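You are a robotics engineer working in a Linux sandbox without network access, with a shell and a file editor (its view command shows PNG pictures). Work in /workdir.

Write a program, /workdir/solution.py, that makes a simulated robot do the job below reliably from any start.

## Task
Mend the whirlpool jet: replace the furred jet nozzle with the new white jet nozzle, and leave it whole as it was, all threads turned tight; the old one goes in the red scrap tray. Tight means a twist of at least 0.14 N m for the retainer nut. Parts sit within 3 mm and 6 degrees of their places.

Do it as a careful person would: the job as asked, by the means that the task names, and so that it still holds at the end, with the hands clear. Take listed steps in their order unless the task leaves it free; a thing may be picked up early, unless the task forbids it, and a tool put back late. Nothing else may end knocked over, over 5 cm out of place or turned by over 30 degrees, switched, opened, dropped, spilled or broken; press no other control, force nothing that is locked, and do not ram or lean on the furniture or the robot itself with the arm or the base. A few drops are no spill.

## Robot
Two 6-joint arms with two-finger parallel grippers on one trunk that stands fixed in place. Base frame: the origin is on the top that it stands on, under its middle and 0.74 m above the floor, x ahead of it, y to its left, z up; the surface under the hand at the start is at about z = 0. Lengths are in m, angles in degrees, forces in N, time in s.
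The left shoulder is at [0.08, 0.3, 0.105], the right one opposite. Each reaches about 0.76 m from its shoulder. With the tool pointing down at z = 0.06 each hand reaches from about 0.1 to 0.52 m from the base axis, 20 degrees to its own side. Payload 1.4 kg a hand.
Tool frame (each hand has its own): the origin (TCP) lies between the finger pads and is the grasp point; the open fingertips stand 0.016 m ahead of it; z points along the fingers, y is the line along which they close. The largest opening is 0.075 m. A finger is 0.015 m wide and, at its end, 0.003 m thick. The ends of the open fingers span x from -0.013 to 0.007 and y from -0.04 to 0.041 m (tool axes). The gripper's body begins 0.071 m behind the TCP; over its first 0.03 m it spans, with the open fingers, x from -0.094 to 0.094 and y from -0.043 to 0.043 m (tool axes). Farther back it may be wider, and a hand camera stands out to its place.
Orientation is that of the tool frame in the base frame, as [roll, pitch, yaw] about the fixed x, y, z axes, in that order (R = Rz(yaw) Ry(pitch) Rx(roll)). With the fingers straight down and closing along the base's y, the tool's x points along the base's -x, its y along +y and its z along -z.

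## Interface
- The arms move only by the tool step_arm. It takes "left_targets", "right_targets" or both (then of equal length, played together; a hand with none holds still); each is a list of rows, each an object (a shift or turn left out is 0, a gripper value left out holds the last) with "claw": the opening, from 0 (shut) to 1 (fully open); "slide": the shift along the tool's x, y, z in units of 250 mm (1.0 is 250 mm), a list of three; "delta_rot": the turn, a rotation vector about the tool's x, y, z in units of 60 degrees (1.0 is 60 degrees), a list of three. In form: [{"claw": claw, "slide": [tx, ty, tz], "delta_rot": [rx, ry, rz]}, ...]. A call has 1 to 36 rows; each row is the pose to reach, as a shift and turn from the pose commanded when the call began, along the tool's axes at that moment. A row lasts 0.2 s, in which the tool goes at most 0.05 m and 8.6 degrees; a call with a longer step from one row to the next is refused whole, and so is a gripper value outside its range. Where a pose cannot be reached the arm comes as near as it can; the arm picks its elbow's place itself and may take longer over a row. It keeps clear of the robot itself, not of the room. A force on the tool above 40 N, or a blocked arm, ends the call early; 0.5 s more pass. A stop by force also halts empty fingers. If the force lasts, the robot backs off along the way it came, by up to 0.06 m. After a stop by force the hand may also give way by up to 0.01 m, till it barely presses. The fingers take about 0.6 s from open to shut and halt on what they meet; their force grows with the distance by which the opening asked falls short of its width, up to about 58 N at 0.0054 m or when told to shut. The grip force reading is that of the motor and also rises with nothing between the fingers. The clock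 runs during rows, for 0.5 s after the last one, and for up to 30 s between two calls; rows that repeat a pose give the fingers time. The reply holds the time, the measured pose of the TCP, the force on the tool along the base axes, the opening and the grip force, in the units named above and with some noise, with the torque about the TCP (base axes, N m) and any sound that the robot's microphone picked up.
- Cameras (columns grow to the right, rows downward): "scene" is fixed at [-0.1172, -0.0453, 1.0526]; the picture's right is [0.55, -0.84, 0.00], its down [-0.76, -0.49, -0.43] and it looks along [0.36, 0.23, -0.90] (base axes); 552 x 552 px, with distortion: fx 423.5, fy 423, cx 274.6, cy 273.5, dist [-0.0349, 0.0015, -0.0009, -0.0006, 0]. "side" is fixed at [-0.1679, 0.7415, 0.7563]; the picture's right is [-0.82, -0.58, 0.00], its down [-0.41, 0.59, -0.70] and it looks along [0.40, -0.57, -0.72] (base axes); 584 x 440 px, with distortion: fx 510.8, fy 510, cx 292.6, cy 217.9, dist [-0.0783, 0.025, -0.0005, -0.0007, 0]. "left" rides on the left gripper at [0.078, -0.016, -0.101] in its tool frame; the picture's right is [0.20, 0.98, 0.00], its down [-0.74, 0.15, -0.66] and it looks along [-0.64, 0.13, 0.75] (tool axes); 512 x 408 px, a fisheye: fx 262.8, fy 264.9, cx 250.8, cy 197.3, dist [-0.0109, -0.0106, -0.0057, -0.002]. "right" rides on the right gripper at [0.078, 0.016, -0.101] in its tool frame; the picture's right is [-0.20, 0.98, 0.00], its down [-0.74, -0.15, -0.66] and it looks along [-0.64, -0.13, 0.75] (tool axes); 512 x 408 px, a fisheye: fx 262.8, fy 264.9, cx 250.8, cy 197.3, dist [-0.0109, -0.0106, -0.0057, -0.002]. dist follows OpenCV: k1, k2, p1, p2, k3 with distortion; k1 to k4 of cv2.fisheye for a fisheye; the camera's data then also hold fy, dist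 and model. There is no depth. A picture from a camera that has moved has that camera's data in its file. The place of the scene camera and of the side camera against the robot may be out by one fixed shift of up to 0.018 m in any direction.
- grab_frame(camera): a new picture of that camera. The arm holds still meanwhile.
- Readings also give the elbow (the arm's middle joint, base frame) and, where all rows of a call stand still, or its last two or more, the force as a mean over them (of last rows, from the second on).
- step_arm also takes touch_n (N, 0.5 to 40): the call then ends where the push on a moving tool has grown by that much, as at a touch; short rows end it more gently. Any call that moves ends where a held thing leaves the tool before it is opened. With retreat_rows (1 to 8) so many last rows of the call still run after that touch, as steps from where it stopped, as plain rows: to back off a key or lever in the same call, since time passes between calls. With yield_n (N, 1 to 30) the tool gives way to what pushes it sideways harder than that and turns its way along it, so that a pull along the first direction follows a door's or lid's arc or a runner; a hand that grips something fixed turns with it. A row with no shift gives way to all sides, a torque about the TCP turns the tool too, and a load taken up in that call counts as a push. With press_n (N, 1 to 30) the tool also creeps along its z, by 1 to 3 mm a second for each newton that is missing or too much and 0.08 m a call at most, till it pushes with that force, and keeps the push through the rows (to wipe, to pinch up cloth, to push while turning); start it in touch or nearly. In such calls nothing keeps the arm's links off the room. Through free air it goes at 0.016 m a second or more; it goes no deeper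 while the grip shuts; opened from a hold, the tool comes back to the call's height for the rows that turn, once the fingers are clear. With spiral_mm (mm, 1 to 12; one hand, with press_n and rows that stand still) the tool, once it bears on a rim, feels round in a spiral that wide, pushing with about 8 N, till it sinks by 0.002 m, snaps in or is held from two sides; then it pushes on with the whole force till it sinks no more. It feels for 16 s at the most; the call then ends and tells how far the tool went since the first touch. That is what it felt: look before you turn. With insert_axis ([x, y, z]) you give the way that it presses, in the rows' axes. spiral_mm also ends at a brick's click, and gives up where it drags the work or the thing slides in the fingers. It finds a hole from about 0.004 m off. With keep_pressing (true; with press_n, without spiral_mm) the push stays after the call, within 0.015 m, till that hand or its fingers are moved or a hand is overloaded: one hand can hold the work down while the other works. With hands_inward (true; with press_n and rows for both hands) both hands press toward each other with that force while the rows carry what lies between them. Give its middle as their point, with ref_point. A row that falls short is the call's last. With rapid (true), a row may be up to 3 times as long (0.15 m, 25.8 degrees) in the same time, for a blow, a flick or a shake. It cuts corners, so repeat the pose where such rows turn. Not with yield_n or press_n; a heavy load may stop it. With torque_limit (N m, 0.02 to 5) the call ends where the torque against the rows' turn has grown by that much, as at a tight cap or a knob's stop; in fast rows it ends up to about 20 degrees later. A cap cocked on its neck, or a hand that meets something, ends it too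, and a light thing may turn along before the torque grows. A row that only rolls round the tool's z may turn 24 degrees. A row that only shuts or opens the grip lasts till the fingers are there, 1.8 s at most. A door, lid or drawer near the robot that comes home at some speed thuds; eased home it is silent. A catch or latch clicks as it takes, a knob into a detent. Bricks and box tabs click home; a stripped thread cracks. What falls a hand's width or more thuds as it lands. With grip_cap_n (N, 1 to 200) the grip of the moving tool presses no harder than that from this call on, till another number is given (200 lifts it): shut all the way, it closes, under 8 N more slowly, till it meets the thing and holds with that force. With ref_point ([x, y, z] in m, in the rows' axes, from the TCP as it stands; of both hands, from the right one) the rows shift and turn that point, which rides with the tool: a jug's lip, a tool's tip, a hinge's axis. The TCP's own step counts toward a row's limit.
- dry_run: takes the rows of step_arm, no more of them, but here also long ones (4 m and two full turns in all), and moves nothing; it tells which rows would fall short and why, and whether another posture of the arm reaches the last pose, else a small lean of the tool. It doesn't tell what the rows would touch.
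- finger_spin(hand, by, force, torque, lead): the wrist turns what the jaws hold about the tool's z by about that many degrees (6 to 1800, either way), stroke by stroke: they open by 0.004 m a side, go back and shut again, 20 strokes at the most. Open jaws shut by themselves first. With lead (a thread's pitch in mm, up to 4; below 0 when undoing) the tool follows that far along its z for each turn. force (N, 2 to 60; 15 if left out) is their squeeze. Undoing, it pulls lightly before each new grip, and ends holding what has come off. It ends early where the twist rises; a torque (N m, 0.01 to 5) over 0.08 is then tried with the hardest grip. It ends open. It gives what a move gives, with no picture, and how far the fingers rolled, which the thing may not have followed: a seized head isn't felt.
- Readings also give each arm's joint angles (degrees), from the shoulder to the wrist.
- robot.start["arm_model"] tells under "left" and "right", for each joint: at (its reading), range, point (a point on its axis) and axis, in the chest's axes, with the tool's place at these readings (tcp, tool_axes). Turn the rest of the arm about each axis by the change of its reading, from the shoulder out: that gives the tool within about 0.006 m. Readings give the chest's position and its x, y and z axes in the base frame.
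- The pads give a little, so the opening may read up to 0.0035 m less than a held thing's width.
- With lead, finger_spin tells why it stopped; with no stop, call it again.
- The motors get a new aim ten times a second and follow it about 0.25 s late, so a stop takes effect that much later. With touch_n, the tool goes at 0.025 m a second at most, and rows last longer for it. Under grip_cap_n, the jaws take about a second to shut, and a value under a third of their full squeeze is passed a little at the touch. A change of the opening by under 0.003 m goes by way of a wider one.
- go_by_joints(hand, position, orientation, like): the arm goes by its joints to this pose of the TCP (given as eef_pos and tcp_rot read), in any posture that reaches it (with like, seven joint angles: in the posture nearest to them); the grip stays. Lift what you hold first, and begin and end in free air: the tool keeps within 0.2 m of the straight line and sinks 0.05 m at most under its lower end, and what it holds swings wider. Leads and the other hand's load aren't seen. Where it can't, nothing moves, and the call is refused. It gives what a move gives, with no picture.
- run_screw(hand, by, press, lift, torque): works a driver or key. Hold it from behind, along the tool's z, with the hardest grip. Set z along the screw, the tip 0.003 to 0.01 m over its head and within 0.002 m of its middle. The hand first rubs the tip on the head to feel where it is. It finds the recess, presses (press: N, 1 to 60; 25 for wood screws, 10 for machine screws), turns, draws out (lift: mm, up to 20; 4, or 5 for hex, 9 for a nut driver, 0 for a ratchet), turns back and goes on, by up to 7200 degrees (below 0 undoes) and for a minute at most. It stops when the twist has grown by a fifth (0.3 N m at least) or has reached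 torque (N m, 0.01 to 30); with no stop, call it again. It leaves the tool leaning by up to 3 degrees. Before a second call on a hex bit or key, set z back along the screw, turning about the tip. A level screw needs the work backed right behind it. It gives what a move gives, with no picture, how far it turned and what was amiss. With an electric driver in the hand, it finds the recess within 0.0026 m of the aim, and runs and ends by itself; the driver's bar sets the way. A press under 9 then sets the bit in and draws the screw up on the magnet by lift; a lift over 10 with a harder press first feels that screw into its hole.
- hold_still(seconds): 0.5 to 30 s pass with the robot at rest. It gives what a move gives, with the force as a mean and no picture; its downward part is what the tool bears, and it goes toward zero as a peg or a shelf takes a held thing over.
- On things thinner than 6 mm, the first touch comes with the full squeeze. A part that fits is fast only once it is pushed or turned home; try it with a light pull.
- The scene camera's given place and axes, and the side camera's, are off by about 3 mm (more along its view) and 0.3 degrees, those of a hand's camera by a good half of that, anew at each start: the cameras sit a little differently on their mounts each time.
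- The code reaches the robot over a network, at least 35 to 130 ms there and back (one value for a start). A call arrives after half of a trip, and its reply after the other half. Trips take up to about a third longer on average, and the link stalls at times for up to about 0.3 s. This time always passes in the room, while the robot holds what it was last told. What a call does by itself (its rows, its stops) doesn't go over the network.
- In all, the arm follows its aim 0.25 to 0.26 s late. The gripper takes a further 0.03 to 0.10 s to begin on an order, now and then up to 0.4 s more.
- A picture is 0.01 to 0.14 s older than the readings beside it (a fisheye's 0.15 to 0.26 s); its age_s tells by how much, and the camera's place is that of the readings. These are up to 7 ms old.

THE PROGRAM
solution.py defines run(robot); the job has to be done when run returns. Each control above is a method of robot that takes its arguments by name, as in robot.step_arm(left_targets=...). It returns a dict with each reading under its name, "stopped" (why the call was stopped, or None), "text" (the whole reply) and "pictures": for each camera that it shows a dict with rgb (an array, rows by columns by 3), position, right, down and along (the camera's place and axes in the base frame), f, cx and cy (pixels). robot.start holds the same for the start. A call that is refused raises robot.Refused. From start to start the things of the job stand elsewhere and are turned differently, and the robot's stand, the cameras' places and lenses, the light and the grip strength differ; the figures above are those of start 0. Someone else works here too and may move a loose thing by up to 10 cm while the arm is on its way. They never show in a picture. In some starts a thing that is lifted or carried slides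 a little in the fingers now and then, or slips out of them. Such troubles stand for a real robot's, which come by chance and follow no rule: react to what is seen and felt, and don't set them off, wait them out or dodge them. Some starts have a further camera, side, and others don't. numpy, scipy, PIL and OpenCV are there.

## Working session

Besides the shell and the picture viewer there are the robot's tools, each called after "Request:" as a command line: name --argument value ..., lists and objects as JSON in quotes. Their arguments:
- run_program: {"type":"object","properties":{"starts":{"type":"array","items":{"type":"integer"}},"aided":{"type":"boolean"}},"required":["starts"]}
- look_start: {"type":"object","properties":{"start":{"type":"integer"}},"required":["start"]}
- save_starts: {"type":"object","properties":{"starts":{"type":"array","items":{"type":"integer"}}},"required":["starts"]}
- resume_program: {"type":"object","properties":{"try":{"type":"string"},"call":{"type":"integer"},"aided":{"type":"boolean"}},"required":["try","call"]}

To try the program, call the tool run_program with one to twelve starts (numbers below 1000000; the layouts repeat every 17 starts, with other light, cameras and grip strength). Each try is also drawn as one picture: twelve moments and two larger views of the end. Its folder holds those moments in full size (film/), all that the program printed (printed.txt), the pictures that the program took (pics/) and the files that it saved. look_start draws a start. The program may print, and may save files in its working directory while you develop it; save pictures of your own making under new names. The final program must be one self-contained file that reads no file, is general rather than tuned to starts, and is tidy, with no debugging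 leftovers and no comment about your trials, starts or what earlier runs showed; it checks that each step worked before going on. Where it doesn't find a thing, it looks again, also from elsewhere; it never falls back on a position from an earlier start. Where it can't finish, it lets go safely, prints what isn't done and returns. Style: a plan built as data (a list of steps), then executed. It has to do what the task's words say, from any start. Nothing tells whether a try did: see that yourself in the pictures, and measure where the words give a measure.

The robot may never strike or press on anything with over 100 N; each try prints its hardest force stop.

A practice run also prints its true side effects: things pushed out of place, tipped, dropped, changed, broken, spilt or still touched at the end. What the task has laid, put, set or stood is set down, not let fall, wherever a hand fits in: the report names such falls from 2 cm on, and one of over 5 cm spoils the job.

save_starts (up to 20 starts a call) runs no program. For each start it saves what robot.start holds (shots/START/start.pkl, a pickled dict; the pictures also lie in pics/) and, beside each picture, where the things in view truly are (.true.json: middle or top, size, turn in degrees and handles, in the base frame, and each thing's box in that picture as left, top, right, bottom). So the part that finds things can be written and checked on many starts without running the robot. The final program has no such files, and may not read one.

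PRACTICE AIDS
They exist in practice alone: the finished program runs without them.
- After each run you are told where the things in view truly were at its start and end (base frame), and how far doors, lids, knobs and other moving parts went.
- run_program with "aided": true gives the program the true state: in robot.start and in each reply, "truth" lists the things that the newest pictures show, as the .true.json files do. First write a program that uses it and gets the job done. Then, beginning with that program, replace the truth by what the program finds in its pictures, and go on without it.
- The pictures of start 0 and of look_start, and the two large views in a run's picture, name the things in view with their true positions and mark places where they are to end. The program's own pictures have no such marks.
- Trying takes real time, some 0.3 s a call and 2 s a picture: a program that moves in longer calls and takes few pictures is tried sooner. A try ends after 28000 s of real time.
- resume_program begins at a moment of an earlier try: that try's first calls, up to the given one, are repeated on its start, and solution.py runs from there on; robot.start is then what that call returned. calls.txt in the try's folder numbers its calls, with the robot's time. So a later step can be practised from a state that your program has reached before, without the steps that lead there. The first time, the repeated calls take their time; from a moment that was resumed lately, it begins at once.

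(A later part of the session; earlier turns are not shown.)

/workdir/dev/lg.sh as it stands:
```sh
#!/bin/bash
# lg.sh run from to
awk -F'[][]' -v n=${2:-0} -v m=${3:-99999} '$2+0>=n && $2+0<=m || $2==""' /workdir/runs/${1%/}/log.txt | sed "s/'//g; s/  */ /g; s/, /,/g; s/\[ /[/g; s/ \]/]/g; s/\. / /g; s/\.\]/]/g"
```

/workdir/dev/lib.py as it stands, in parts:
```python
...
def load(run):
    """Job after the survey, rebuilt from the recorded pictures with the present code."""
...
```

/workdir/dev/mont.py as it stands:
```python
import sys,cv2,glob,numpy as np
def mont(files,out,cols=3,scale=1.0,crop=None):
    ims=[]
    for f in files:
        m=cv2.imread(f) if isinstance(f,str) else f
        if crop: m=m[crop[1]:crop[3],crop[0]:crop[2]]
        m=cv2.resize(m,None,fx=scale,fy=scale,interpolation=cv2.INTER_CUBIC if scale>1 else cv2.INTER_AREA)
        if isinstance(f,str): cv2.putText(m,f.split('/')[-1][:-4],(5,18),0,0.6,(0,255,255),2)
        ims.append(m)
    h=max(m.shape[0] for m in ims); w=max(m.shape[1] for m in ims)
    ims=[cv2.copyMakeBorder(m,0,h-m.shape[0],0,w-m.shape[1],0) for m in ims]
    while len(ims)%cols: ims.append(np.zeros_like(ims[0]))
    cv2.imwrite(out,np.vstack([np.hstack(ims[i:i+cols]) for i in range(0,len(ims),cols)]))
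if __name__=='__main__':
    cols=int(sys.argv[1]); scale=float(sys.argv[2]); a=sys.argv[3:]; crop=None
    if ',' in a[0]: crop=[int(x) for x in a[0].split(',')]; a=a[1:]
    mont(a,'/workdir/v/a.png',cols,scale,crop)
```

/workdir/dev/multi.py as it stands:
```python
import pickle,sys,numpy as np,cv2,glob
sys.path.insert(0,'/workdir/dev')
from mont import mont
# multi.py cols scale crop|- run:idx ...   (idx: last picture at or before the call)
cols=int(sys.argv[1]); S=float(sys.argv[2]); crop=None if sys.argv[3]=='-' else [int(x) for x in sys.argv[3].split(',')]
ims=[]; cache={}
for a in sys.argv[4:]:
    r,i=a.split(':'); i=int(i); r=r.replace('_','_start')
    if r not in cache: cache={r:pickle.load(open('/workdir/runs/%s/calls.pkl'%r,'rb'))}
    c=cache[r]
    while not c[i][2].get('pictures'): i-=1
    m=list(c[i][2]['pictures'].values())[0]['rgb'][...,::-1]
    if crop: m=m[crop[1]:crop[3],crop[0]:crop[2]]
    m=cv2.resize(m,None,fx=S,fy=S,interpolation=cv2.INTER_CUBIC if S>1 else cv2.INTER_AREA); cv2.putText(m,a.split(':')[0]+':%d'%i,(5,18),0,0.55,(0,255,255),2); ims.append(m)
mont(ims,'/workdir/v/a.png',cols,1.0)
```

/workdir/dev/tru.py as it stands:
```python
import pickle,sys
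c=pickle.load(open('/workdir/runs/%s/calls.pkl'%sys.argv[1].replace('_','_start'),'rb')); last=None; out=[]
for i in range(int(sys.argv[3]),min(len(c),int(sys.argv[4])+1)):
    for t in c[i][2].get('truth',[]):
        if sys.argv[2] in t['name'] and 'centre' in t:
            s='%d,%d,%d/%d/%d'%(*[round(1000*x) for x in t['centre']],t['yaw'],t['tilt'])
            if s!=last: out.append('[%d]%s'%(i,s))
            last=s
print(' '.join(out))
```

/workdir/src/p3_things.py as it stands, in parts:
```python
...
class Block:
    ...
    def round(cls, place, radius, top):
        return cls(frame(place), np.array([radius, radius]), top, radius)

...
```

```bash
cd /workdir && for x in "3 336 353" "6 340 356" "6 380 390" "15 372 388" "15 185 202"; do set -- $x; echo "#### $x"; dev/lg.sh 018_start$1 $2 $3 | grep -v 'in_hand\|look S' | cut -c1-190; done
```

```text
#### 3 336 353
[336] look W[279 137 83]/-73/0 N[280 137 74]/-10/0 R[279 137 103]/-89/1 F[268 295 22]/-54/0 T[265 294 13]/-87/0
[336] fit_part (trim ring) -> (<[282.3 135 86.7] z[0.7 -0.5] y-35>,0.832)
[336] jet <[283.1 135.2 56.2] z[0.3 0] y0> held <[-1 -0.2 30.5] z[0.4 -0.5] y-35>
[337] mv t619 n7 <[284 133.6 110.9] z[-0.3 0.9] y144> lag [-0.7 -2 0.7 -1.3 -0.2 0.2] F [4.3 -3.4 1.9] Tz 0.01 w 55.8 
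[338] mv t621 n6 <[283.8 134 105.9] z[-0.3 0.9] y144> lag [-0.7 -1.9 0.6 -1.3 -0.2 0.1] F [4.4 -3.6 2] Tz 0.03 w 55.8 
[339] mv t623 n6 <[282.8 133.9 101] z[-0.3 0.9] y144> lag [-0.5 -1.7 0.5 -1.3 -0.2 0.1] F [4.6 -3 1.9] Tz -0.03 w 55.8 
[340] mv t625 n6 <[284.3 134.4 96.8] z[-0.1 0.7] y144> lag [-0.6 -0.9 0.6 -1.2 -0.2 0.2] F [1.2 -1.4 2.3] Tz 0.03 w 55.8 
[341] mv t627 n6 <[283 133.8 91.9] z[-0.1 0.8] y144> lag [-0.5 -0.9 0.5 -1.3 -0.2 0.1] F [1.5 -0.8 2] Tz -0.03 w 55.8 
[342] mv t628 n6 <[283.5 134.6 88.1] z[-0.1 0.7] y144> lag [-0.6 -0.7 0.6 -1.5 -0.2 0.2] F [2.4 -1.8 3.7] Tz 0.00 w 55.8 
[343] mv t630 n6 <[283.3 133.2 87] z[0 0.5] y144> lag [-0.5 0.1 0.9 -1.6 -0.1 0.1] F [1.9 -0.8 7.2] Tz -0.02 w 55.8 [heard: snap]
[343] lower () -> -0.00277
[344] mv t632 n6 <[283.8 133.8 87] z[0 0.5] y144> lag [-0.4 -0.4 1.3 -2.5 -0.2 0.2] F [3.7 -2.1 8.6] Tz 0.03 w 55.8 
[345] mv t634 n6 <[283.8 133.8 86.9] z[0.4 0.2] y144> lag [-0.4 0.2 1.5 -2.9 -0.1 0.2] F [3.5 -2.5 9.8] Tz 0.02 w 55.8 
[346] mv t636 n6 <[284 134.1 86.5] z[0.6 -0] y144> lag [-0.4 0.6 1.9 -3.4 -0.2 0.2] F [4.5 -3.6 13] Tz -0.04 w 55.8 
[347] mv t637 n6 <[283.2 133.2 86.4] z[0.9 -0.1] y144> lag [-0.6 1 2.3 -4 -0.3 0.1] F [2.7 -1.6 14.5] Tz -0.07 w 55.8 
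[348] mv t639 n6 <[283.5 133.6 86.2] z[1 -0.2] y144> lag [-0.5 1.4 2.8 -4.7 -0.2 0.1] F [4.4 -3 16.9] Tz -0.05 w 55.8 
[349] mv t641 n6 <[283.8 134.1 86.1] z[1.6 -0.6] y144> lag [-0.4 2.3 2.8 -4.8 -0.2 0.2] F [2.2 -2 19] Tz -0.04 w 55.8 
[350] mv t642 n2 <[282.9 133.2 87.3] z[1.5 -0.7] y144> lag [-0.5 -0.7 -0 -1 -0.1 0.1] F [0.2 0.3 0.4] Tz -0.07 w 55.8 
[351] mv t643 n3 <[282.8 133.2 87.3] z[1.5 -0.7] y144> lag [-0.5 -0.7 -0 -1 -0.1 0.1] F [0.4 0.5 0.2] Tz -0.01 w 74.6 
[351] snap the trim ring on: the trim ring has not snapped home
[352] mv t644 n2 <[282.7 133.1 87.3] z[1.5 -0.7] y144> lag [-0.3 -0.8 -0.2 -0.8 -0.2 0.1] F [-0.6 1.3 0.3] Tz 0.01 w 74.6 
[353] mv t647 n8 <[279.5 135.8 132.7] z[0.5 0.1] y144> lag [-0.2 -0.3 -1.3 -1 -0.2 0.2] F [-4.5 3.5 -3.4] Tz -0.02 w 74.6 
[353] ===== snap the trim ring on
#### 6 340 356
[340] fit_part (trim ring) -> (<[280.9 335.8 87.8] z[0.1 -0.2] y11>,0.734)
[340] jet <[280.1 336.3 55.7] z[-0.1 -0.2] y1> held <[0.8 -0.5 32.1] z[0.1 -0.1] y10>
[341] mv t628 n7 <[278.3 335.2 109.3] z[0.3 0.5] y-170> lag [-0.6 -0.9 0.8 -0.1 0.1 -0] F [5.5 0.7 2.3] Tz -0.05 w 55.1 
[342] mv t630 n7 <[278 335.2 104] z[0.3 0.4] y-170> lag [-0.4 -0.2 0.7 -0 0.2 -0] F [3.2 -0.2 2.3] Tz 0.09 w 55.1 
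[343] mv t632 n6 <[279.3 334.8 99.5] z[0.5 0.5] y-170> lag [-0.4 0.5 0.9 0 0.1 -0.2] F [-0.1 -0.3 2.5] Tz -0.02 w 55.1 
[344] mv t634 n7 <[278.9 335.2 94.8] z[0.4 0.5] y-170> lag [-0.5 0.5 1 -0.1 0.1 -0.2] F [0.6 -0.8 2.8] Tz 0.03 w 55.1 
[345] mv t636 n7 <[278.8 335.3 89] z[0.2 0.4] y-170> lag [-0.5 0.3 0.9 -0.1 0.1 -0.1] F [1.1 -0.1 2.2] Tz 0.03 w 55.1 
[346] mv t637 n6 <[278.8 335.5 83.4] z[0.4 0.4] y-170> lag [-0.5 -0.3 0.7 0.2 0.1 -0.1] F [3.7 0.5 2] Tz -0.05 w 55.1 
[347] mv t640 n6 <[279 335.2 81.5] z[0.5 0.7] y-171> lag [-0.4 -0.1 1.1 -0.3 -0.1 0] F [4 1.4 4.9] Tz -0.04 w 55.2 [heard: snap]
[347] lower () -> -0.00357
[348] mv t642 n6 <[279.1 335.4 81.3] z[0.6 0.6] y-171> lag [-0.1 0.2 1.1 -1.2 0.2 -0] F [1.2 1.1 6.1] Tz 0.02 w 54.9 
[349] mv t643 n6 <[279.1 335.7 81.2] z[0.6 0.6] y-171> lag [-0.3 0.4 1.9 -2.1 0.1 0.5] F [3.2 1.5 9.9] Tz -0.02 w 54.9 
[350] mv t645 n6 <[279 335.7 81] z[0.9 0.6] y-171> lag [-0.3 0.9 2.3 -2.7 0.1 0.5] F [3.4 0.6 12.4] Tz -0.12 w 54.9 
[351] mv t647 n6 <[278.8 335.8 80.6] z[1.5 0.8] y-170> lag [-0.2 1.8 2.5 -3 0.1 0.4] F [3.2 0.3 15.5] Tz -0.11 w 54.9 
[352] mv t649 n6 <[278.8 335.4 80.3] z[1.7 0.8] y-171> lag [-0.2 2.2 2.9 -3.8 0.1 -0.1] F [1 0.1 18.2] Tz 0.01 w 54.9 
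[353] mv t650 n6 <[279.1 335.2 80] z[1.8 0.8] y-171> lag [-0.4 2.5 3.6 -4.6 0.1 0.4] F [2 0.6 21.7] Tz -0.10 w 54.7 
[354] mv t652 n2 <[278.7 335.3 81.8] z[1.8 0.8] y-171> lag [-0.1 -0.1 0.1 -0.1 0.1 -0.1] F [-1.2 0.3 -0.2] Tz -0.04 w 54.7 
[355] mv t653 n3 <[278.6 335.2 81.9] z[1.8 0.8] y-171> lag [-0.1 -0.1 0.1 -0.1 0.1 -0.1] F [-0.1 0.2 0.2] Tz 0.01 w 74.9 
[355] snap the trim ring on: the trim ring has not snapped home
[356] mv t654 n2 <[278.4 335.4 82.1] z[1.8 0.8] y-171> lag [-0.1 -0.2 -0.1 0.3 0.1 -0.1] F [1.2 0.1 -0.5] Tz 0.02 w 74.9 
#### 6 380 390
[380] mv t692 n6 <[279.6 334.9 82.6] z[0 0.3] y-169> lag [-0.3 0.5 0.8 -0 0.1 -0.2] F [-0.8 0 2.5] Tz 0.00 w 55.5 
[381] mv t694 n6 <[280 335.8 81.5] z[0.1 0.3] y-169> lag [-0.4 -0.2 1.2 -0.4 0.1 -0] F [3.9 1 4.3] Tz 0.05 w 55.5 [heard: snap]
[381] lower () -> -0.00354
[382] mv t696 n6 <[280.3 335.3 81.1] z[0.2 0.4] y-169> lag [-0.2 0.1 1.4 -1.3 0.1 -0.2] F [2.3 0.9 6.7] Tz 0.03 w 55.5 
[383] mv t698 n6 <[280.3 335.3 80.9] z[0.4 0.4] y-169> lag [-0.2 0.5 1.9 -2 0.1 -0.2] F [3.1 1.2 9.9] Tz -0.03 w 55.5 
[384] mv t700 n6 <[280.1 335.2 80.9] z[0.7 0.5] y-169> lag [-0.3 1 2.4 -2.7 0.1 -0.1] F [3.2 1.2 13.2] Tz -0.04 w 55.5 
[385] mv t701 n6 <[280 335.5 80.6] z[1.3 0.6] y-169> lag [-0.2 1.8 2.6 -3.2 0 -0.2] F [3.8 0.9 15.6] Tz -0.06 w 55.5 
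[386] mv t703 n6 <[280 335.6 80.3] z[1.5 0.6] y-169> lag [-0.1 2.2 3.1 -3.9 0.1 -0.2] F [1.4 0.7 18.6] Tz -0.05 w 55.5 
[387] mv t705 n6 <[279.9 335.4 80.1] z[1.7 0.7] y-169> lag [-0.2 2.7 3.6 -4.6 0.1 -0.2] F [1.4 0.5 21.7] Tz -0.07 w 55.5 
[388] mv t706 n2 <[280 335.5 81.5] z[1.8 0.7] y-169> lag [-0.1 -0.1 0.2 0.1 0.1 -0.2] F [-0.1 -0.3 1.1] Tz -0.06 w 55.3 
[389] mv t707 n3 <[280 335.4 81.5] z[1.7 0.7] y-169> lag [-0.2 -0.1 0.2 -0 0.1 -0.2] F [-0.8 0.2 0.2] Tz -0.01 w 75.1 
[389] snap the trim ring on: the trim ring has not snapped home
[390] mv t708 n2 <[279.9 335.4 81.6] z[1.7 0.7] y-169> lag [-0.1 -0.2 -0 0.3 0.1 -0.2] F [-1.2 0.6 -0.2] Tz -0.05 w 75.1 
#### 15 372 388
[372] fit_part (trim ring) -> (<[282.5 134.5 87.1] z[-0.1 0.4] y-35>,0.826)
[372] jet <[283.1 134.6 56.1] z[0.1 0.3] y1> held <[-0.6 -0.3 31] z[-0.2 0.1] y-35>
[373] mv t680 n7 <[281.6 135.1 106.7] z[0.8 0] y144> lag [-1.1 0.3 0.1 0.1 -0 0.4] F [-0 -0.4 3] Tz -0.07 w 55.8 
[374] mv t682 n6 <[281.6 134.4 100] z[0.4 0.3] y144> lag [-0.9 -0.2 0.2 0.1 -0.1 0.2] F [1.2 -0.8 2.7] Tz -0.06 w 55.8 
[375] mv t683 n6 <[281.9 134.7 97.1] z[0.6 0.1] y144> lag [-1.1 -2 0.4 -0.2 0 0.5] F [4.9 -3.7 2.1] Tz -0.02 w 55.8 
[376] mv t685 n7 <[281.3 134.1 91.9] z[0.6 0] y144> lag [-1.1 -0.9 0.3 -0 -0.1 0.4] F [1.9 -1.3 2] Tz 0.00 w 55.8 
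[377] mv t687 n7 <[282 135.1 88.1] z[0.7 -0] y144> lag [-1.1 -0.8 0.4 -0.2 -0.1 0.4] F [1.5 -1.8 2.7] Tz 0.00 w 55.8 
[378] mv t689 n7 <[280.8 134.8 82.1] z[0.5 0.2] y144> lag [-1 0.1 0.3 -0.2 -0.2 0.3] F [0.3 0.2 3.2] Tz 0.01 w 55.8 
[379] mv t691 n6 <[281.1 135.5 81] z[0.6 0.1] y144> lag [-1.1 -0.7 0.5 -0.5 -0.1 0.3] F [2.2 -1.6 4.1] Tz -0.10 w 55.8 [heard: snap]
[379] lower () -> -0.00296
[380] mv t693 n6 <[280.9 135 80.9] z[0.7 0.1] y144> lag [-1 -0.7 1.1 -1.4 -0.1 0.4] F [4.8 -4 8] Tz -0.07 w 55.8 
[381] mv t695 n6 <[281.1 135.1 80.6] z[1 0] y144> lag [-1 -0.3 1.5 -1.9 -0.2 0.3] F [3.9 -3 10.2] Tz -0.11 w 55.8 
[382] mv t697 n6 <[281.2 135.6 80.5] z[1.2 -0.2] y144> lag [-0.8 0.2 1.8 -2.5 -0.1 0.3] F [3.1 -2.3 12.5] Tz -0.05 w 55.8 
[383] mv t699 n6 <[280.8 134.4 80] z[1.5 -0.3] y144> lag [-1 0.7 2.2 -3 -0.1 0.2] F [3.5 -1.9 14.7] Tz -0.11 w 55.8 
[384] mv t700 n6 <[281.3 135.6 80] z[1.7 -0.6] y144> lag [-0.8 1.2 2.6 -3.6 0 0.5] F [3 -2.3 16.6] Tz -0.10 w 55.8 
[385] mv t702 n6 <[281.1 134.8 79.5] z[2.1 -0.7] y144> lag [-1 1.8 2.8 -4 -0.2 0.2] F [1.8 -1.1 18.7] Tz -0.07 w 55.6 
[386] mv t703 n2 <[280.5 134.5 81] z[2 -0.8] y144> lag [-0.8 -0.7 -0.4 0.3 0 0.4] F [-2.5 2.4 -1.2] Tz -0.08 w 55.6 
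[387] mv t705 n3 <[280.5 134.6 81] z[2 -0.8] y144> lag [-0.8 -0.7 -0.4 0.3 0 0.3] F [-1.9 1.6 -0.4] Tz -0.08 w 74.8 
[387] snap the trim ring on: the trim ring has not snapped home
[388] mv t706 n2 <[280.4 134.5 81.1] z[2 -0.8] y144> lag [-0.8 -0.8 -0.6 0.6 -0.1 0.3] F [-1.7 2.3 -1.5] Tz -0.06 w 74.8 
#### 15 185 202
[185] mv t353 n6 <[283.7 133.8 105.1] z[0.6 -1] y145> lag [-0.5 -1 0.7 0.2 0.1 -0.1] F [3 -2.4 2.6] Tz -0.01 w 14.0 
[186] mv t355 n6 <[284.9 133.1 103.8] z[0.9 -1.2] y145> lag [-0.5 -0.8 1.4 -0.2 0.1 -0.1] F [4.3 -3.2 5.7] Tz 0.00 w 14.0 
[187] mv t357 n6 <[284.8 133.5 103.7] z[1.1 -1.3] y145> lag [-0.4 -0.6 1.4 -0.3 0.1 -0.1] F [4.7 -3.2 7.3] Tz 0.05 w 14.0 
[187] lower () -> -0.00161
[188] mv t358 n2 <[284.4 133.2 103.9] z[1 -1.3] y145> lag [-0.6 -0.9 0.1 0.3 0.1 -0.1] F [0.3 0.7 0.8] Tz -0.03 w 14.0 
[189] mv t359 n3 <[284.5 133.2 104] z[1.1 -1.3] y145> lag [-0.6 -0.8 0.1 0.4 0.1 -0.1] F [0.8 -0.4 0.2] Tz 0.00 w 31.8 
[190] mv t361 n6 <[284.1 133.4 122.4] z[0.8 -1.2] y145> lag [-0.5 -1 -1 0.9 0.1 -0.1] F [-2.9 1.7 -3.3] Tz -0.01 w 31.8 
[191] jet <[282.6 134.2 56.7] z[0.1 0.2] y0> held 
[191] fit_part (white nozzle) -> (<[285 132.4 62.5] z[0.3 0.4] y-35>,0.61)
[191] see_fitted (white nozzle) -> (-3.15,2.99,0.26)
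[193] mv t363 n5 <[284 133 130.4] z[0.9 -1.2] y145> lag [-0.5 -0.7 -1 1 0.2 0] F [-2 1.7 -3] Tz 0.03 w 31.8 
[194] mv t366 n12 <[284.7 133.8 129.6] z[-0.3 0] y94> lag [0 -2.2 1 0.9 0.8 0.6] F [5.8 -3.7 2.5] Tz -0.01 w 31.8 
[195] mv t368 n5 <[281.1 134.8 119] z[-0.2 -0.1] y96> lag [-0.2 -1.7 0.5 0.2 0.2 -0.8] F [5.9 -3.7 2.7] Tz -0.08 w 31.8 
[196] jet <[282.2 132.7 56.3] z[0.1 0.3] y0> held 
[196] fit_part (white nozzle) -> (<[283.6 129.6 61.8] z[-0.3 -0.3] y-36>,0.612)
[196] see_fitted (white nozzle) -> (-3.54,3.49,0.667)
[198] mv t370 n5 <[281.2 134.9 126.1] z[-0.3 -0.1] y96> lag [-0.3 -1 -1.1 1.1 0.2 0.2] F [-1.8 1.9 -3.5] Tz -0.02 w 31.8 
[199] mv t375 n19 <[282.6 131.3 127.3] z[-0 -0.2] y-165> lag [-0.7 -0.9 -1 0.8 0.4 -0.5] F [-4 1.2 -3.9] Tz 0.00 w 31.8 
[200] mv t377 n5 <[280.8 133.2 120.1] z[-0.3 -0.2] y-166> lag [-0.9 -0.8 0.8 0 0.2 0.4] F [1.5 -2.6 2.5] Tz 0.07 w 31.8 
[201] jet <[282.8 134.8 55.9] z[0 0.1] y0> held 
[201] fit_part (white nozzle) -> (<[285.5 135 61.5] z[-0 0.4] y-35>,0.637)
[201] see_fitted (white nozzle) -> (-3.35,2.67,0.28)
[201] sits (white nozzle) -> False
[201] seat the white nozzle: the white nozzle does not sit in its place
[202] mv t378 n2 <[280.3 132.9 120.2] z[-0.4 -0.1] y-166> lag [-0.6 -0.8 -0.2 0.6 0.2 -0.2] F [-1.2 0.3 -1] Tz 0.00 w 31.8 
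```

```bash
cd /workdir && python3 dev/tru.py 018_15 white 160 423 | cut -c1-1500; for s in 3 6 7 14 15; do echo "# $s"; dev/lg.sh 018_start$s | grep -A0 'see_fitted' | cut -c1-100 | tr '\n' ';' ; echo; python3 dev/tru.py 018_$s white 300 700 | tr ' ' '\n' | tail -1; done; python3 dev/multi.py 3 2 130,100,380,330 018_15:191 018_15:196 018_15:201
```

```text
[160]265,9,18/176/0 [160]358,-238,6/-87/0 [160]278,-153,6/-93/0 [161]265,9,18/176/0 [161]358,-238,6/-87/0 [161]278,-153,6/-93/0 [162]265,9,18/176/0 [162]358,-238,6/-87/0 [162]278,-153,6/-93/0 [163]265,9,18/176/0 [163]358,-238,6/-87/0 [163]278,-153,6/-93/0 [164]265,9,18/176/0 [164]358,-238,6/-87/0 [164]278,-153,6/-93/0 [165]265,9,18/176/0 [165]358,-238,6/-87/0 [165]278,-153,6/-93/0 [166]265,9,18/176/0 [166]358,-238,6/-87/0 [166]278,-153,6/-93/0 [167]265,9,18/176/0 [167]358,-238,6/-87/0 [167]278,-153,6/-93/0 [168]265,9,18/176/0 [168]358,-238,6/-87/0 [168]278,-153,6/-93/0 [169]265,9,18/176/0 [169]358,-238,6/-87/0 [169]278,-153,6/-93/0 [170]265,9,18/176/0 [170]358,-238,6/-87/0 [170]278,-153,6/-93/0 [171]265,9,18/176/0 [171]358,-238,6/-87/0 [171]278,-153,6/-93/0 [172]265,9,18/176/0 [172]358,-238,6/-87/0 [172]278,-153,6/-93/0 [173]264,10,42/176/1 [173]358,-238,6/-87/0 [173]278,-153,6/-93/0 [174]264,10,42/176/1 [174]358,-238,6/-87/0 [174]278,-153,6/-93/0 [175]264,9,109/176/1 [175]358,-238,6/-87/0 [175]278,-153,6/-93/0 [176]278,137,105/-166/1 [176]358,-238,6/-87/0 [176]278,-153,6/-93/0 [177]278,137,105/-166/1 [177]358,-238,6/-87/0 [177]278,-153,6/-93/0 [178]278,136,103/-166/1 [178]358,-238,6/-87/0 [178]278,-153,6/-93/0 [179]278,136,103/-166/1 [179]358,-238,6/-87/0 [179]278,-153,6/-93/0 [180]279,138,98/-165/1 [180]358,-238,6/-87/0 [180]278,-153,6/-93/0 [181]279,138,98/-165/1 [181]358,-238,6/-87/0 [181]278,-153,6/-93/0 [182]278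,138,95/-165/1 [182]358,-238,6/-87/0 [182]278,-153,6/-93/0 
# 3
[43] see_fitted (trim ring) -> (0.206,0.327,1.04);--;[63] see_fitted (retainer nut) -> (-0.215,0.56,0.443);--;[130] see_fitted (furred nozzle) -> (-3.02,0.833,0.489);--;[186] see_fitted (white nozzle) -> (-3.41,1.96,0.705);--;[301] see_fitted (retainer nut) -> (-0.633,0.791,0.388);--;[357] see_fitted (trim ring) -> (0.0673,0.308,1.45);--;[381] see_fitted (trim ring) -> (0.141,0.33,1.23);
[382]278,-153,6/-93/0
# 6
[48] see_fitted (trim ring) -> (-0.574,0.321,0.912);--;[70] see_fitted (retainer nut) -> (-1.09,1.26,0.322);--;[139] see_fitted (furred nozzle) -> (-3.76,0.419,0.93);--;[212] see_fitted (white nozzle) -> (-2.85,1.42,0.413);--;[300] see_fitted (retainer nut) -> (-1.33,0.922,0.569);--;[361] see_fitted (trim ring) -> (-0.27,0.351,0.852);--;[395] see_fitted (trim ring) -> (-0.381,0.339,0.751);--;[419] see_fitted (trim ring) -> (-0.245,0.345,1.11);
[420]278,47,6/-93/0
# 7
[43] see_fitted (trim ring) -> (-1.11,0.426,1.49);--;[64] see_fitted (retainer nut) -> (-0.966,0.79,0.803);--;[133] see_fitted (furred nozzle) -> (-3.63,0.994,0.258);--;[198] see_fitted (white nozzle) -> (-3.82,2.17,0.872);--;[305] see_fitted (retainer nut) -> (-1.65,1.28,0.88);--;[370] see_fitted (trim ring) -> (-0.995,0.384,1.62);
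[371]278,-153,6/-93/0
# 14
[42] see_fitted (trim ring) -> (-0.302,0.2,1.04);--;[64] see_fitted (retainer nut) -> (-0.478,0.707,0.66);--;[127] see_fitted (furred nozzle) -> (0.358,1.44,0.331);--;[195] see_fitted (white nozzle) -> (-2.63,1.35,0.192);--;[328] see_fitted (retainer nut) -> (-0.689,0.698,0.511);
[662]278,-153,6/-93/0
# 15
[43] see_fitted (trim ring) -> (-0.14,0.139,1.13);--;[65] see_fitted (retainer nut) -> (-0.425,0.685,0.492);--;[134] see_fitted (furred nozzle) -> (-3.22,1.2,0.915);--;[191] see_fitted (white nozzle) -> (-3.15,2.99,0.26);--;[196] see_fitted (white nozzle) -> (-3.54,3.49,0.667);--;[201] see_fitted (white nozzle) -> (-3.35,2.67,0.28);--;[207] see_fitted (white nozzle) -> (2.21,1.21,0.647);--;[229] see_fitted (white nozzle) -> (-3.59,2.26,0.878);--;[309] see_fitted (retainer nut) -> (-0.881,0.8,0.293);--;[393] see_fitted (trim ring) -> (-0.142,0.15,1.08);--;[421] see_fitted (trim ring) -> (-0.232,0.15,1.21);
[422]278,-153,6/-93/0
```

View /workdir/v/a.png

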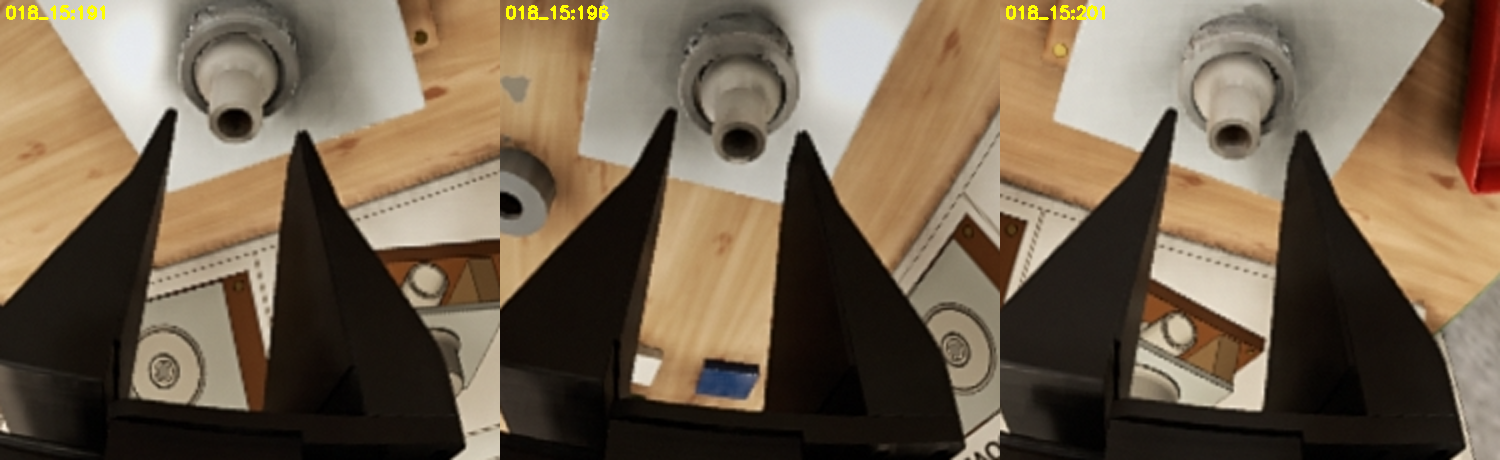

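```bash
cd /workdir && python3 dev/tru.py 018_14 "white jet" 300 700 | tr ' ' '\n' | awk 'NR%6==1' | tr '\n' ' '; echo; python3 dev/tru.py 018_14 "white jet" 600 700; for s in 3 6 7 15; do python3 dev/tru.py 018_$s "white jet" 170 700 | cut -c1-900; done; python3 - <<'E'
import pickle,glob,numpy as np
from scipy.spatial.transform import Rotation as R
# in-hand slides: position of the held part in the tool frame over time
for d in sorted(glob.glob('/workdir/runs/01[3-8]_*')):
    try: c=pickle.load(open(d+'/calls.pkl','rb'))
    except Exception: continue
    last={}; out=[]
    for i,(n,k,o) in enumerate(c):
        if 'left_eef_pos' not in o or 'truth' not in o: continue
        Rt=R.from_euler('xyz',o['left_tcp_rot'],degrees=True).as_matrix(); p=np.array(o['left_eef_pos'])
        held=None
        for t in o['truth']:
            if 'centre' in t and t['name'] in('white jet nozzle','chrome trim ring','furred jet nozzle','retainer nut'):
                q=Rt.T@(np.array(t['centre'])-p)*1000
                w={'w':14,'f':14,'c':55.5,'r':47.5}[t['name'][0]]
                if np.linalg.norm(q)<40 and abs(o['left_grip_width']*1000-w)<2.5 and o['left_finger_force']>8: held=(t['name'],q,t['centre'])
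        if held and last and last[0]==held[0] and np.linalg.norm(held[1]-last[1])>3.0: out.append('%s@%d %s z%.0f'%(held[0][:5],i,np.round(held[1]-last[1]),held[2][2]*1000))
        last=held
    print(d[14:],len(c),out[:8])
E
```

```text
[300]280,136,83/142/0 [369]282,136,84/133/11 [381]282,135,84/127/15 [393]282,136,84/128/12 [406]281,136,84/128/7 [418]281,136,84/127/8 [431]281,136,84/127/6 [443]281,136,84/128/7 [456]282,135,84/127/13 [466]281,136,84/128/6 [481]280,137,83/128/0 [495]281,137,83/129/0 [508]281,136,84/128/9 [524]282,136,84/128/12 [536]280,137,83/128/0 [549]281,136,84/128/9 [561]281,136,84/128/9 [577]281,137,83/128/2 [589]281,137,84/128/3 [609]281,136,84/128/10 [624]280,137,83/127/0 
[600]280,137,83/128/0 [605]279,138,83/128/6 [607]281,137,83/127/0 [609]281,136,84/128/10 [611]281,136,84/128/5 [613]281,137,83/128/1 [615]282,136,84/128/11 [617]281,136,84/128/4 [619]280,137,83/129/0 [624]280,137,83/127/0 [628]279,137,83/127/1 [630]279,138,83/128/4 [632]280,137,83/128/0 [634]280,136,83/128/0
[170]292,21,42/-87/1 [171]292,21,99/-87/1 [172]282,139,108/-73/0 [174]283,137,106/-73/2 [176]282,138,100/-73/2 [178]279,139,95/-73/1 [180]280,138,91/-73/2 [181]279,138,86/-73/2 [182]279,138,83/-73/2 [184]279,137,83/-73/0
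[170]287,216,18/140/0 [181]287,217,18/140/0 [182]288,217,49/140/0 [184]286,217,113/140/0 [185]280,336,109/171/1 [187]278,336,106/171/1 [189]278,334,101/171/1 [191]278,334,99/171/2 [193]278,335,107/171/2 [195]279,334,103/172/2 [196]278,334,103/172/2 [197]279,335,99/172/2 [199]278,336,107/172/2 [201]279,336,103/172/2 [203]279,336,99/172/2 [205]279,336,94/172/2 [206]279,336,89/172/2 [207]279,336,84/172/2 [208]279,336,83/172/2 [210]280,336,83/172/0
[170]349,127,18/0/0 [173]348,126,18/0/0 [174]348,127,44/0/1 [176]345,128,110/0/2 [177]287,138,108/-4/1 [179]281,140,106/-4/2 [181]279,140,102/-4/3 [183]278,140,99/-4/3 [185]278,139,109/-5/3 [187]278,138,105/-5/3 [189]279,138,99/-5/3 [191]278,139,93/-5/3 [192]279,138,88/-5/3 [193]279,138,83/-5/3 [196]279,137,83/-5/0
[170]265,9,18/176/0 [173]264,10,42/176/1 [175]264,9,109/176/1 [176]278,137,105/-166/1 [178]278,136,103/-166/1 [180]279,138,98/-165/1 [182]278,138,95/-165/1 [184]279,138,89/-165/1 [185]279,138,85/-166/1 [186]280,137,83/-166/2 [189]281,136,83/-166/0 [212]281,136,105/-166/0 [214]282,136,107/-166/0 [216]280,137,102/-166/1 [218]280,137,97/-166/1 [220]280,138,97/-166/1 [222]279,137,91/-166/1 [223]279,137,87/-166/1 [224]279,137,83/-166/1 [227]279,137,83/-166/0
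013_start0 428 ['chrom@42 [4. 1. 0.] z128', 'white@167 [-1.  0.  3.] z47']
013_start1 409 ['chrom@38 [0. 3. 0.] z18', 'retai@52 [ 1.  3. -1.] z75', 'retai@62 [ 1.  3. -0.] z76', 'retai@72 [ 2.  3. -1.] z77', 'retai@82 [ 2.  2. -1.] z78', 'retai@90 [ 3. -1. -0.] z79', 'retai@101 [ 1.  3. -1.] z81', 'retai@108 [ 2. -2.  2.] z163']
013_start10 338 ['chrom@31 [9. 6. 1.] z123', 'chrom@32 [ 2.  2. -1.] z40', 'retai@49 [-8. 19. -3.] z75', 'retai@50 [-13.  -6.   3.] z75', 'retai@58 [-9. 18. -4.] z76', 'retai@59 [-12.  -7.   3.] z76', 'retai@68 [-10.  19.  -4.] z77', 'retai@69 [-12.  -6.   3.] z77']
013_start11 354 ['retai@47 [-3.  2.  2.] z75', 'retai@48 [-2. -1.  2.] z75', 'retai@55 [-4.  1.  2.] z76', 'retai@56 [-3. -1.  2.] z76', 'retai@63 [-4.  1.  2.] z77', 'retai@64 [-2. -1.  2.] z77', 'retai@71 [-4.  1.  2.] z78', 'retai@72 [-2. -1.  2.] z78']
013_start12 420 ['chrom@29 [0. 0. 4.] z124', 'retai@49 [-18.  37.  -6.] z75', 'retai@50 [-21. -10.   6.] z75', 'retai@60 [-22.  -9.   6.] z76', 'retai@69 [-17.  37.  -6.] z77', 'retai@70 [-22. -10.   6.] z77', 'retai@79 [-16.  38.  -7.] z78', 'retai@80 [-22. -11.   5.] z78']
013_start2 384 ['chrom@44 [-1. -9. -0.] z125', 'retai@65 [-4.  6. -3.] z75', 'retai@74 [-3.  4. -3.] z76', 'retai@83 [-3.  5. -3.] z77', 'retai@93 [-5.  6. -3.] z78', 'retai@102 [-3.  5. -3.] z79', 'retai@112 [-4.  6. -3.] z80', 'retai@118 [  4. -11.   1.] z118']
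013_start4 65 ['chrom@39 [3. 1. 0.] z133', 'chrom@42 [0. 3. 0.] z21']
013_start5 223 []
013_start6 391 ['chrom@32 [-0. 12. -0.] z128', 'retai@50 [3. 5. 3.] z75', 'retai@58 [ 3. -2. -1.] z76', 'retai@59 [3. 5. 3.] z76', 'retai@67 [3. 6. 3.] z77', 'retai@75 [3. 5. 3.] z78', 'retai@83 [4. 5. 3.] z79', 'retai@90 [ 1. -3. -1.] z80']
013_start7 170 ['chrom@35 [4. 4. 2.] z131', 'retai@54 [-3.  5. -2.] z75', 'retai@55 [-3. -1.  1.] z75', 'retai@63 [-4.  5. -2.] z76', 'retai@64 [-3. -1.  1.] z76', 'retai@72 [-5.  5. -2.] z77', 'retai@73 [-3. -1.  2.] z77', 'retai@81 [-3.  5. -2.] z78']
013_start8 369 ['chrom@37 [ -2. -13.   0.] z124', 'retai@55 [-1.  3.  4.] z75', 'retai@56 [-7. -4. -2.] z75', 'retai@64 [-0.  2.  4.] z76', 'retai@65 [-8. -3. -2.] z76', 'retai@72 [-1.  2.  4.] z77', 'retai@73 [-7. -4. -2.] z77', 'retai@81 [-1.  3.  4.] z78']
013_start9 330 ['chrom@31 [-6. -6.  2.] z132', 'chrom@34 [0. 3. 0.] z20', 'retai@48 [ 5. -5.  1.] z75', 'retai@49 [ 3.  3. -1.] z75', 'retai@56 [ 4. -5.  1.] z76', 'retai@57 [ 2.  3. -1.] z76', 'retai@64 [ 4. -5.  1.] z77', 'retai@65 [ 3.  3. -1.] z77']
014_start3 34 []
015_start1 15 ['retai@6 [-1.  0. -4.] z80', 'retai@10 [-0. -0. -3.] z80', 'retai@14 [ 1.  0. -3.] z80']
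016_start10 57 []
017_start10 63 []
018_start13 29 []
018_start14 663 ['chrom@50 [4. 1. 1.] z131', 'retai@68 [-0.  8. -3.] z75', 'retai@69 [-3. -1.  1.] z75', 'retai@77 [-0.  8. -3.] z76', 'retai@78 [-5. -1.  1.] z76', 'retai@85 [-2.  9. -3.] z77', 'retai@86 [-4. -2.  1.] z77', 'retai@93 [-2.  8. -3.] z78']
018_start15 423 ['chrom@51 [3. 4. 0.] z127', 'retai@70 [-4. -1.  2.] z75', 'retai@80 [-4.  0.  1.] z76', 'retai@89 [-3. -0.  2.] z77', 'retai@98 [-3. -0.  2.] z78', 'retai@99 [ 0. -2.  2.] z78', 'retai@107 [-3. -1.  2.] z79', 'retai@115 [-4. -0.  1.] z80']
018_start16 53 []
018_start3 383 ['chrom@49 [-1.  4.  1.] z127', 'retai@69 [-3. -3.  3.] z75', 'retai@77 [-3. -4.  2.] z76', 'retai@85 [-2. -4.  2.] z77', 'retai@95 [-3. -3.  2.] z78', 'retai@103 [-2. -4.  2.] z79', 'retai@111 [-2. -3.  2.] z80', 'retai@117 [-4.  2.  1.] z124']
018_start5 8 []
018_start6 421 ['chrom@56 [ 0. 12. -1.] z130', 'retai@75 [2. 4. 3.] z75', 'retai@84 [3. 4. 3.] z76', 'retai@93 [3. 4. 3.] z77', 'retai@102 [3. 4. 3.] z78', 'retai@110 [3. 4. 3.] z79', 'retai@118 [2. 4. 3.] z80', 'retai@123 [-5. -1. -3.] z132']
018_start7 372 ['chrom@50 [3. 3. 1.] z128', 'retai@68 [-4.  6. -2.] z75', 'retai@69 [-2. -3.  2.] z75', 'retai@76 [-6.  6. -2.] z76', 'retai@77 [-3. -3.  1.] z76', 'retai@85 [-5.  6. -2.] z77', 'retai@86 [-3. -3.  1.] z77', 'retai@95 [-5.  6. -2.] z78']
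```

```bash
cd /workdir && for s in 3 6 7 14 15; do echo "# $s"; dev/lg.sh 018_start$s | grep 'in_hand\|=====' | sed 's/.*===== \(.\{12\}\).*/\n\1:/; s/in_hand //; s/ y[-0-9]*>//; s/<//' | awk 'BEGIN{ORS=" "} {print} ' | sed 's/ \([a-z ]\{12\}:\)/\n\1/g' | grep '\[' | cut -c1-420; done
```

```text
# 3
put the trim: [51] [0.6 0.1 24.3] z[-0.2 0.2] 
put the reta: [119] [-0.6 0.4 19.8] z[-0.9 0.2] 
put the furr: [138] [0.8 0 40.9] z[-0.2 -0] [144] [0.6 0.1 41.1] z[-0 0] 
seat the whi: [173] [2 0.1 38] z[-1 0.2] [175] [2 0.2 38] z[-0.9 0.2] [177] [2 0.2 37.9] z[-0.8 0.2] [179] [1.3 0.5 39.5] z[-1.5 0] 
screw the re: [232] [-0.1 0.5 20] z[0.2 -0.2] [234] [0.1 0.5 19.8] z[0.2 -0.3] [236] [0.5 0.4 19.6] z[-0.3 -0.2] [238] [0.1 0.4 19.9] z[-0 -0.2] [240] [0.5 0.3 19.6] z[-0.3 -0.1] [242] [0.2 0.4 19.9] z[0 -0.1] [244] [0.5 0.4 19.6] z[-0.3 -0.1] [246] [0.2 0.4 19.9] z[-0.1 -0.1] [248] [0.2 0.4 19.8] z[-0.1 -0.1] [250] [0.5 0.4 19.5] z[-0.4 -0.1] 
snap the tri: [324] [1.1 0.3 30.5] z[0.1 0.1] [326] [1.1 0.2 30.5] z[0.1 0.3] [328] [1.1 0.1 30.5] z[0.1 0.4] [330] [1.2 0.2 30.4] z[0 0.4] [332] [1.1 0.1 30.6] z[0.1 0.4] [334] [1.1 0.1 30.5] z[0.1 0.5] [336] [1.1 0.1 30.5] z[0.1 0.5] 
snap the tri: [364] [0.1 0.3 25.2] z[-1.3 0.1] [366] [0.2 0.3 25.1] z[-1.3 0.2] [368] [0.1 0.3 25.1] z[-1.2 0.1] [370] [0.2 0.3 25] z[-1.4 0] [381] ===== stand clear 
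# 6
put the trim: [58] [1.6 0.1 26.3] z[-0.7 0.2] 
put the reta: [126] [-0.1 0.5 21.2] z[0.1 -0.1] 
put the furr: [150] [-0.4 0.6 42.6] z[-0.3 -0.2] [156] [-0.4 0.6 42.9] z[-0.7 -0.1] 
seat the whi: [186] [1.2 0.2 38.3] z[-1.3 0.3] [188] [1.1 0.2 38.7] z[-1.6 0.3] [190] [0.7 0.4 39.5] z[-1.8 0.4] [192] [0.7 0.4 39.4] z[-1.8 0.3] [194] [0.6 0.4 39.7] z[-2 0.4] [196] [0.7 0.4 39.6] z[-1.9 0.4] [198] [0.8 0.4 39.3] z[-1.7 0.4] [200] [0.8 0.4 39.3] z[-1.7 0.4] [202] [0.9 0.3 39.2] z[-1.8 0.4] [204] [0.9 0.3 39] z[-1.6 0.4] 
screw the re: [231] [-0.8 0.6 19.1] z[1 0.1] [233] [-0.5 0.5 18.7] z[0.8 0] [235] [-0.6 0.5 18.7] z[0.8 0] [237] [-0.7 0.5 18.9] z[1 -0.1] [243] [-0.7 0.6 18.9] z[0.8 -0.2] [245] [-0.7 0.6 18.9] z[0.9 -0.2] [247] [-0.7 0.5 18.8] z[1 -0.2] [249] [-0.7 0.5 18.8] z[1 -0.2] 
snap the tri: [328] [-1.1 0.2 25.5] z[0.1 0.3] [330] [-1.3 0.3 26.3] z[-0.3 0.3] [332] [-1.2 0.3 26.3] z[-0.3 0.2] [334] [-0.9 0.2 25.2] z[0.1 0.2] [336] [-1.2 0.3 26.3] z[-0.3 0.3] [338] [-1 0.2 25.2] z[0.2 0.2] [340] [-1.3 0.3 26.4] z[-0.3 0.2] 
snap the tri: [368] [-0.3 0.3 26.2] z[-0.2 0.1] [370] [-0.3 0.2 26.2] z[-0.3 0.2] [372] [0.1 0.2 25] z[0.2 -0] [374] [-0.3 0.3 26.2] z[-0.2 0.1] 
snap the tri: [401] [0.2 0.3 26.6] z[-0.3 0.2] [403] [0.2 0.3 26.5] z[-0.4 0.1] [405] [0.1 0.3 26.6] z[-0.3 0.1] [407] [0.2 0.4 26.6] z[-0.3 0] [419] ===== stand clear 
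# 7
put the trim: [52] [0.4 0.1 27.4] z[-1.5 0.1] 
put the reta: [122] [-2.2 0.4 22.3] z[-0 0.2] 
put the furr: [143] [1.2 0.3 41.5] z[-0.6 -0.2] [149] [0.5 0.4 43.2] z[-0.7 -0.2] 
seat the whi: [178] [0.9 0.3 40.5] z[-1.6 -0.2] [180] [0.3 0.4 42.3] z[-2.7 -0.1] [182] [0.4 0.4 42.3] z[-2.8 -0.1] [184] [0.2 0.4 42.5] z[-2.7 -0.1] [186] [0.2 0.5 42.5] z[-2.8 -0] [188] [0.5 0.4 42] z[-2.5 0] [190] [0.2 0.5 42.6] z[-2.8 0.1] 
screw the re: [228] [0.1 0.6 20] z[0.8 -0.3] [230] [0.2 0.7 19.8] z[0.8 -0.5] [232] [-0.4 0.8 20.2] z[1.3 -0.8] [234] [-0.2 0.8 20.3] z[1.1 -0.8] [236] [0.1 0.8 19.9] z[0.8 -0.9] [238] [-0.2 0.8 20.1] z[1 -1.1] [240] [-0.2 0.8 20.3] z[1 -1] [242] [-0.1 0.8 20.1] z[0.9 -1] [244] [0.1 0.8 19.9] z[0.8 -1] [246] [-0.1 0.8 20.1] z[0.9 -0.9] 
snap the tri: [329] [-3.7 0.3 26.1] z[-0.1 0.3] [331] [-3.7 0.1 26.2] z[-0.2 0.5] [333] [-3.7 0.1 26.1] z[-0.2 0.6] [335] [-3.7 0.1 26.1] z[-0.2 0.6] [337] [-3.7 0.1 26.1] z[-0.2 0.6] [339] [-3.7 0.1 26.2] z[-0.2 0.6] [341] [-3.7 0.1 26.1] z[-0.2 0.6] [343] [-3.6 0.2 26] z[-0.2 0.5] [345] [-3.7 0.1 26.2] z[-0.2 0.6] [347] [-3.7 0.1 26.1] z[-0.2 0.7] [352] [-3.7 0.1 26] z[-0.1 0.6] [354] [-3.6 0.1 26] z[-0.2 0.6] [356
# 14
put the trim: [52] [-0.7 0.3 25.1] z[-0.8 -0.4] 
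put the reta: [117] [-1.5 0.3 20.5] z[0.2 0.2] 
put the furr: [138] [2.2 0.2 45.2] z[-1.5 -0.1] [144] [2.1 0.2 45.3] z[-1.6 -0] 
seat the whi: [175] [-0.5 0.2 37.6] z[-0.3 -0.1] [177] [-0.6 0.2 37.8] z[-0.4 -0.1] [179] [-0.7 0.2 38.1] z[-0.6 0] [181] [-0.8 0.3 38.2] z[-0.5 0.1] [183] [-0.7 0.2 38] z[-0.5 0.1] [185] [-0.7 0.3 38.2] z[-0.7 0.1] [187] [-0.7 0.2 38.1] z[-0.5 0.1] 
screw the re: [217] [-2.8 0.4 20.6] z[1.7 -0.2] [219] [-2.2 0.4 20.1] z[1.2 -0.3] [221] [-2.7 0.4 20.5] z[1.6 -0.3] [223] [-3.1 0.5 20.9] z[1.9 -0.3] [225] [-2 0.4 19.9] z[1 -0.4] [227] [-2.4 0.5 20.2] z[1.3 -0.4] [229] [-2.5 0.5 20.4] z[1.4 -0.4] [236] [-2.9 0.5 20.6] z[1.8 -0.4] [238] [-2.9 0.5 20.6] z[1.8 -0.4] [240] [-2.9 0.5 20.7] z[1.8 -0.4] [242] [-1.9 0.5 19.7] z[0.8 -0.4] [244] [-2.4 0.4 20.2] z[1.3 -0.4] [2
snap the tri: [358] [-4.5 0.3 26.7] z[21 0] [360] [-4.5 0.3 26.7] z[21 0] [362] [-4.5 0.3 26.7] z[21 0] [364] [-4.5 0.3 26.7] z[21 0] [366] [-4.5 0.3 26.7] z[21 0] [368] [-4.5 0.3 26.7] z[21 0] [370] [-4.5 0.3 26.7] z[21 0] [372] [-4.5 0.3 26.7] z[21 0] [374] [-4.5 0.3 26.7] z[21 0] [376] [-4.5 0.3 26.7] z[21 0] [380] [-4.5 0.3 26.7] z[21 0] [382] [-4.5 0.3 26.7] z[21 0] [384] [-4.5 0.3 26.7] z[21 0] [386] [-4.5 0.3 
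snap the tri: [478] [-4.5 0.3 26.7] z[21 0] [480] [-4.5 0.3 26.7] z[21 0] [482] [-4.5 0.3 26.7] z[21 0] [484] [-4.5 0.3 26.7] z[21 0] [486] [-4.5 0.3 26.7] z[21 0] [488] [-4.5 0.3 26.7] z[21 0] [490] [-4.5 0.3 26.7] z[21 0] [492] [-4.5 0.3 26.7] z[21 0] [494] [-4.5 0.3 26.7] z[21 0] [496] [-4.5 0.3 26.7] z[21 0] [501] [-4.5 0.3 26.7] z[21 0] [503] [-4.5 0.3 26.7] z[21 0] [505] [-4.5 0.3 26.7] z[21 0] [507] [-4.5 0.3 
snap the tri: [602] [-4.5 0.3 26.7] z[21 0] [604] [-4.5 0.3 26.7] z[21 0] [606] [-4.5 0.3 26.7] z[21 0] [608] [-4.5 0.3 26.7] z[21 0] [610] [-4.5 0.3 26.7] z[21 0] [612] [-4.5 0.3 26.7] z[21 0] [614] [-4.5 0.3 26.7] z[21 0] [616] [-4.5 0.3 26.7] z[21 0] [618] [-4.5 0.3 26.7] z[21 0] [620] [-4.5 0.3 26.7] z[21 0] [625] [-4.5 0.3 26.7] z[21 0] [627] [-4.5 0.3 26.7] z[21 0] [629] [-4.5 0.3 26.7] z[21 0] [631] [-4.5 0.3 
# 15
put the trim: [53] [0.5 0.2 26.3] z[-1.1 -0] 
put the reta: [123] [0.1 0.2 18.6] z[-0.9 0.4] 
put the furr: [144] [-0.2 0.1 41.7] z[-0.5 -0.1] [150] [-0.1 0.1 41.9] z[-0.9 -0] 
seat the whi: [177] [1.9 0.2 40.1] z[-0.9 -0.1] [179] [1.9 0.1 40] z[-0.9 -0] [181] [2 0.1 39.7] z[-0.7 0.1] [183] [1.8 0.2 40] z[-0.8 0.2] 
seat the whi: [215] [1.3 -0.5 36.9] z[0.9 0.3] [217] [0.9 -0.4 38] z[0.4 0.4] [219] [-0.2 -0.1 40.6] z[-0.6 0.6] [221] [-0.5 -0 41.2] z[-0.8 0.6] 
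screw the re: [250] [0.2 0.4 21.2] z[0.5 -0.2] [252] [0.4 0.4 21] z[0.4 -0.2] [254] [0.4 0.4 21] z[0.4 -0.1] [256] [0.7 0.3 20.7] z[0.1 -0.1] 
snap the tri: [338] [-2 0.1 25] z[-0.4 0.7] [340] [-1.9 0.1 24.9] z[-0.4 0.7] [342] [-1.8 0 24.8] z[-0.5 0.8] [344] [-1.9 0 24.9] z[-0.4 0.8] [346] [-1.9 0.1 24.9] z[-0.4 0.7] [348] [-1.8 0.1 24.8] z[-0.5 0.7] [350] [-1.8 0.1 24.8] z[-0.5 0.7] [352] [-1.9 0.1 24.9] z[-0.4 0.7] [354] [-1.8 0.1 24.9] z[-0.4 0.8] [356] [-1.8 0 24.8] z[-0.5 0.8] [360] [-1.8 0 24.9] z[-0.6 0.7] [362] [-1.9 0 24.9] z[-0.6 0.8] [364] [-1.8 
snap the tri: [403] [0.6 0.2 26.4] z[-1.1 0.2] [405] [0.6 0.1 26.4] z[-1.1 0.3] [407] [0.6 0.1 26.5] z[-1.1 0.3] [409] [0.6 0.1 26.4] z[-1.1 0.3] [421] ===== stand clear 
```

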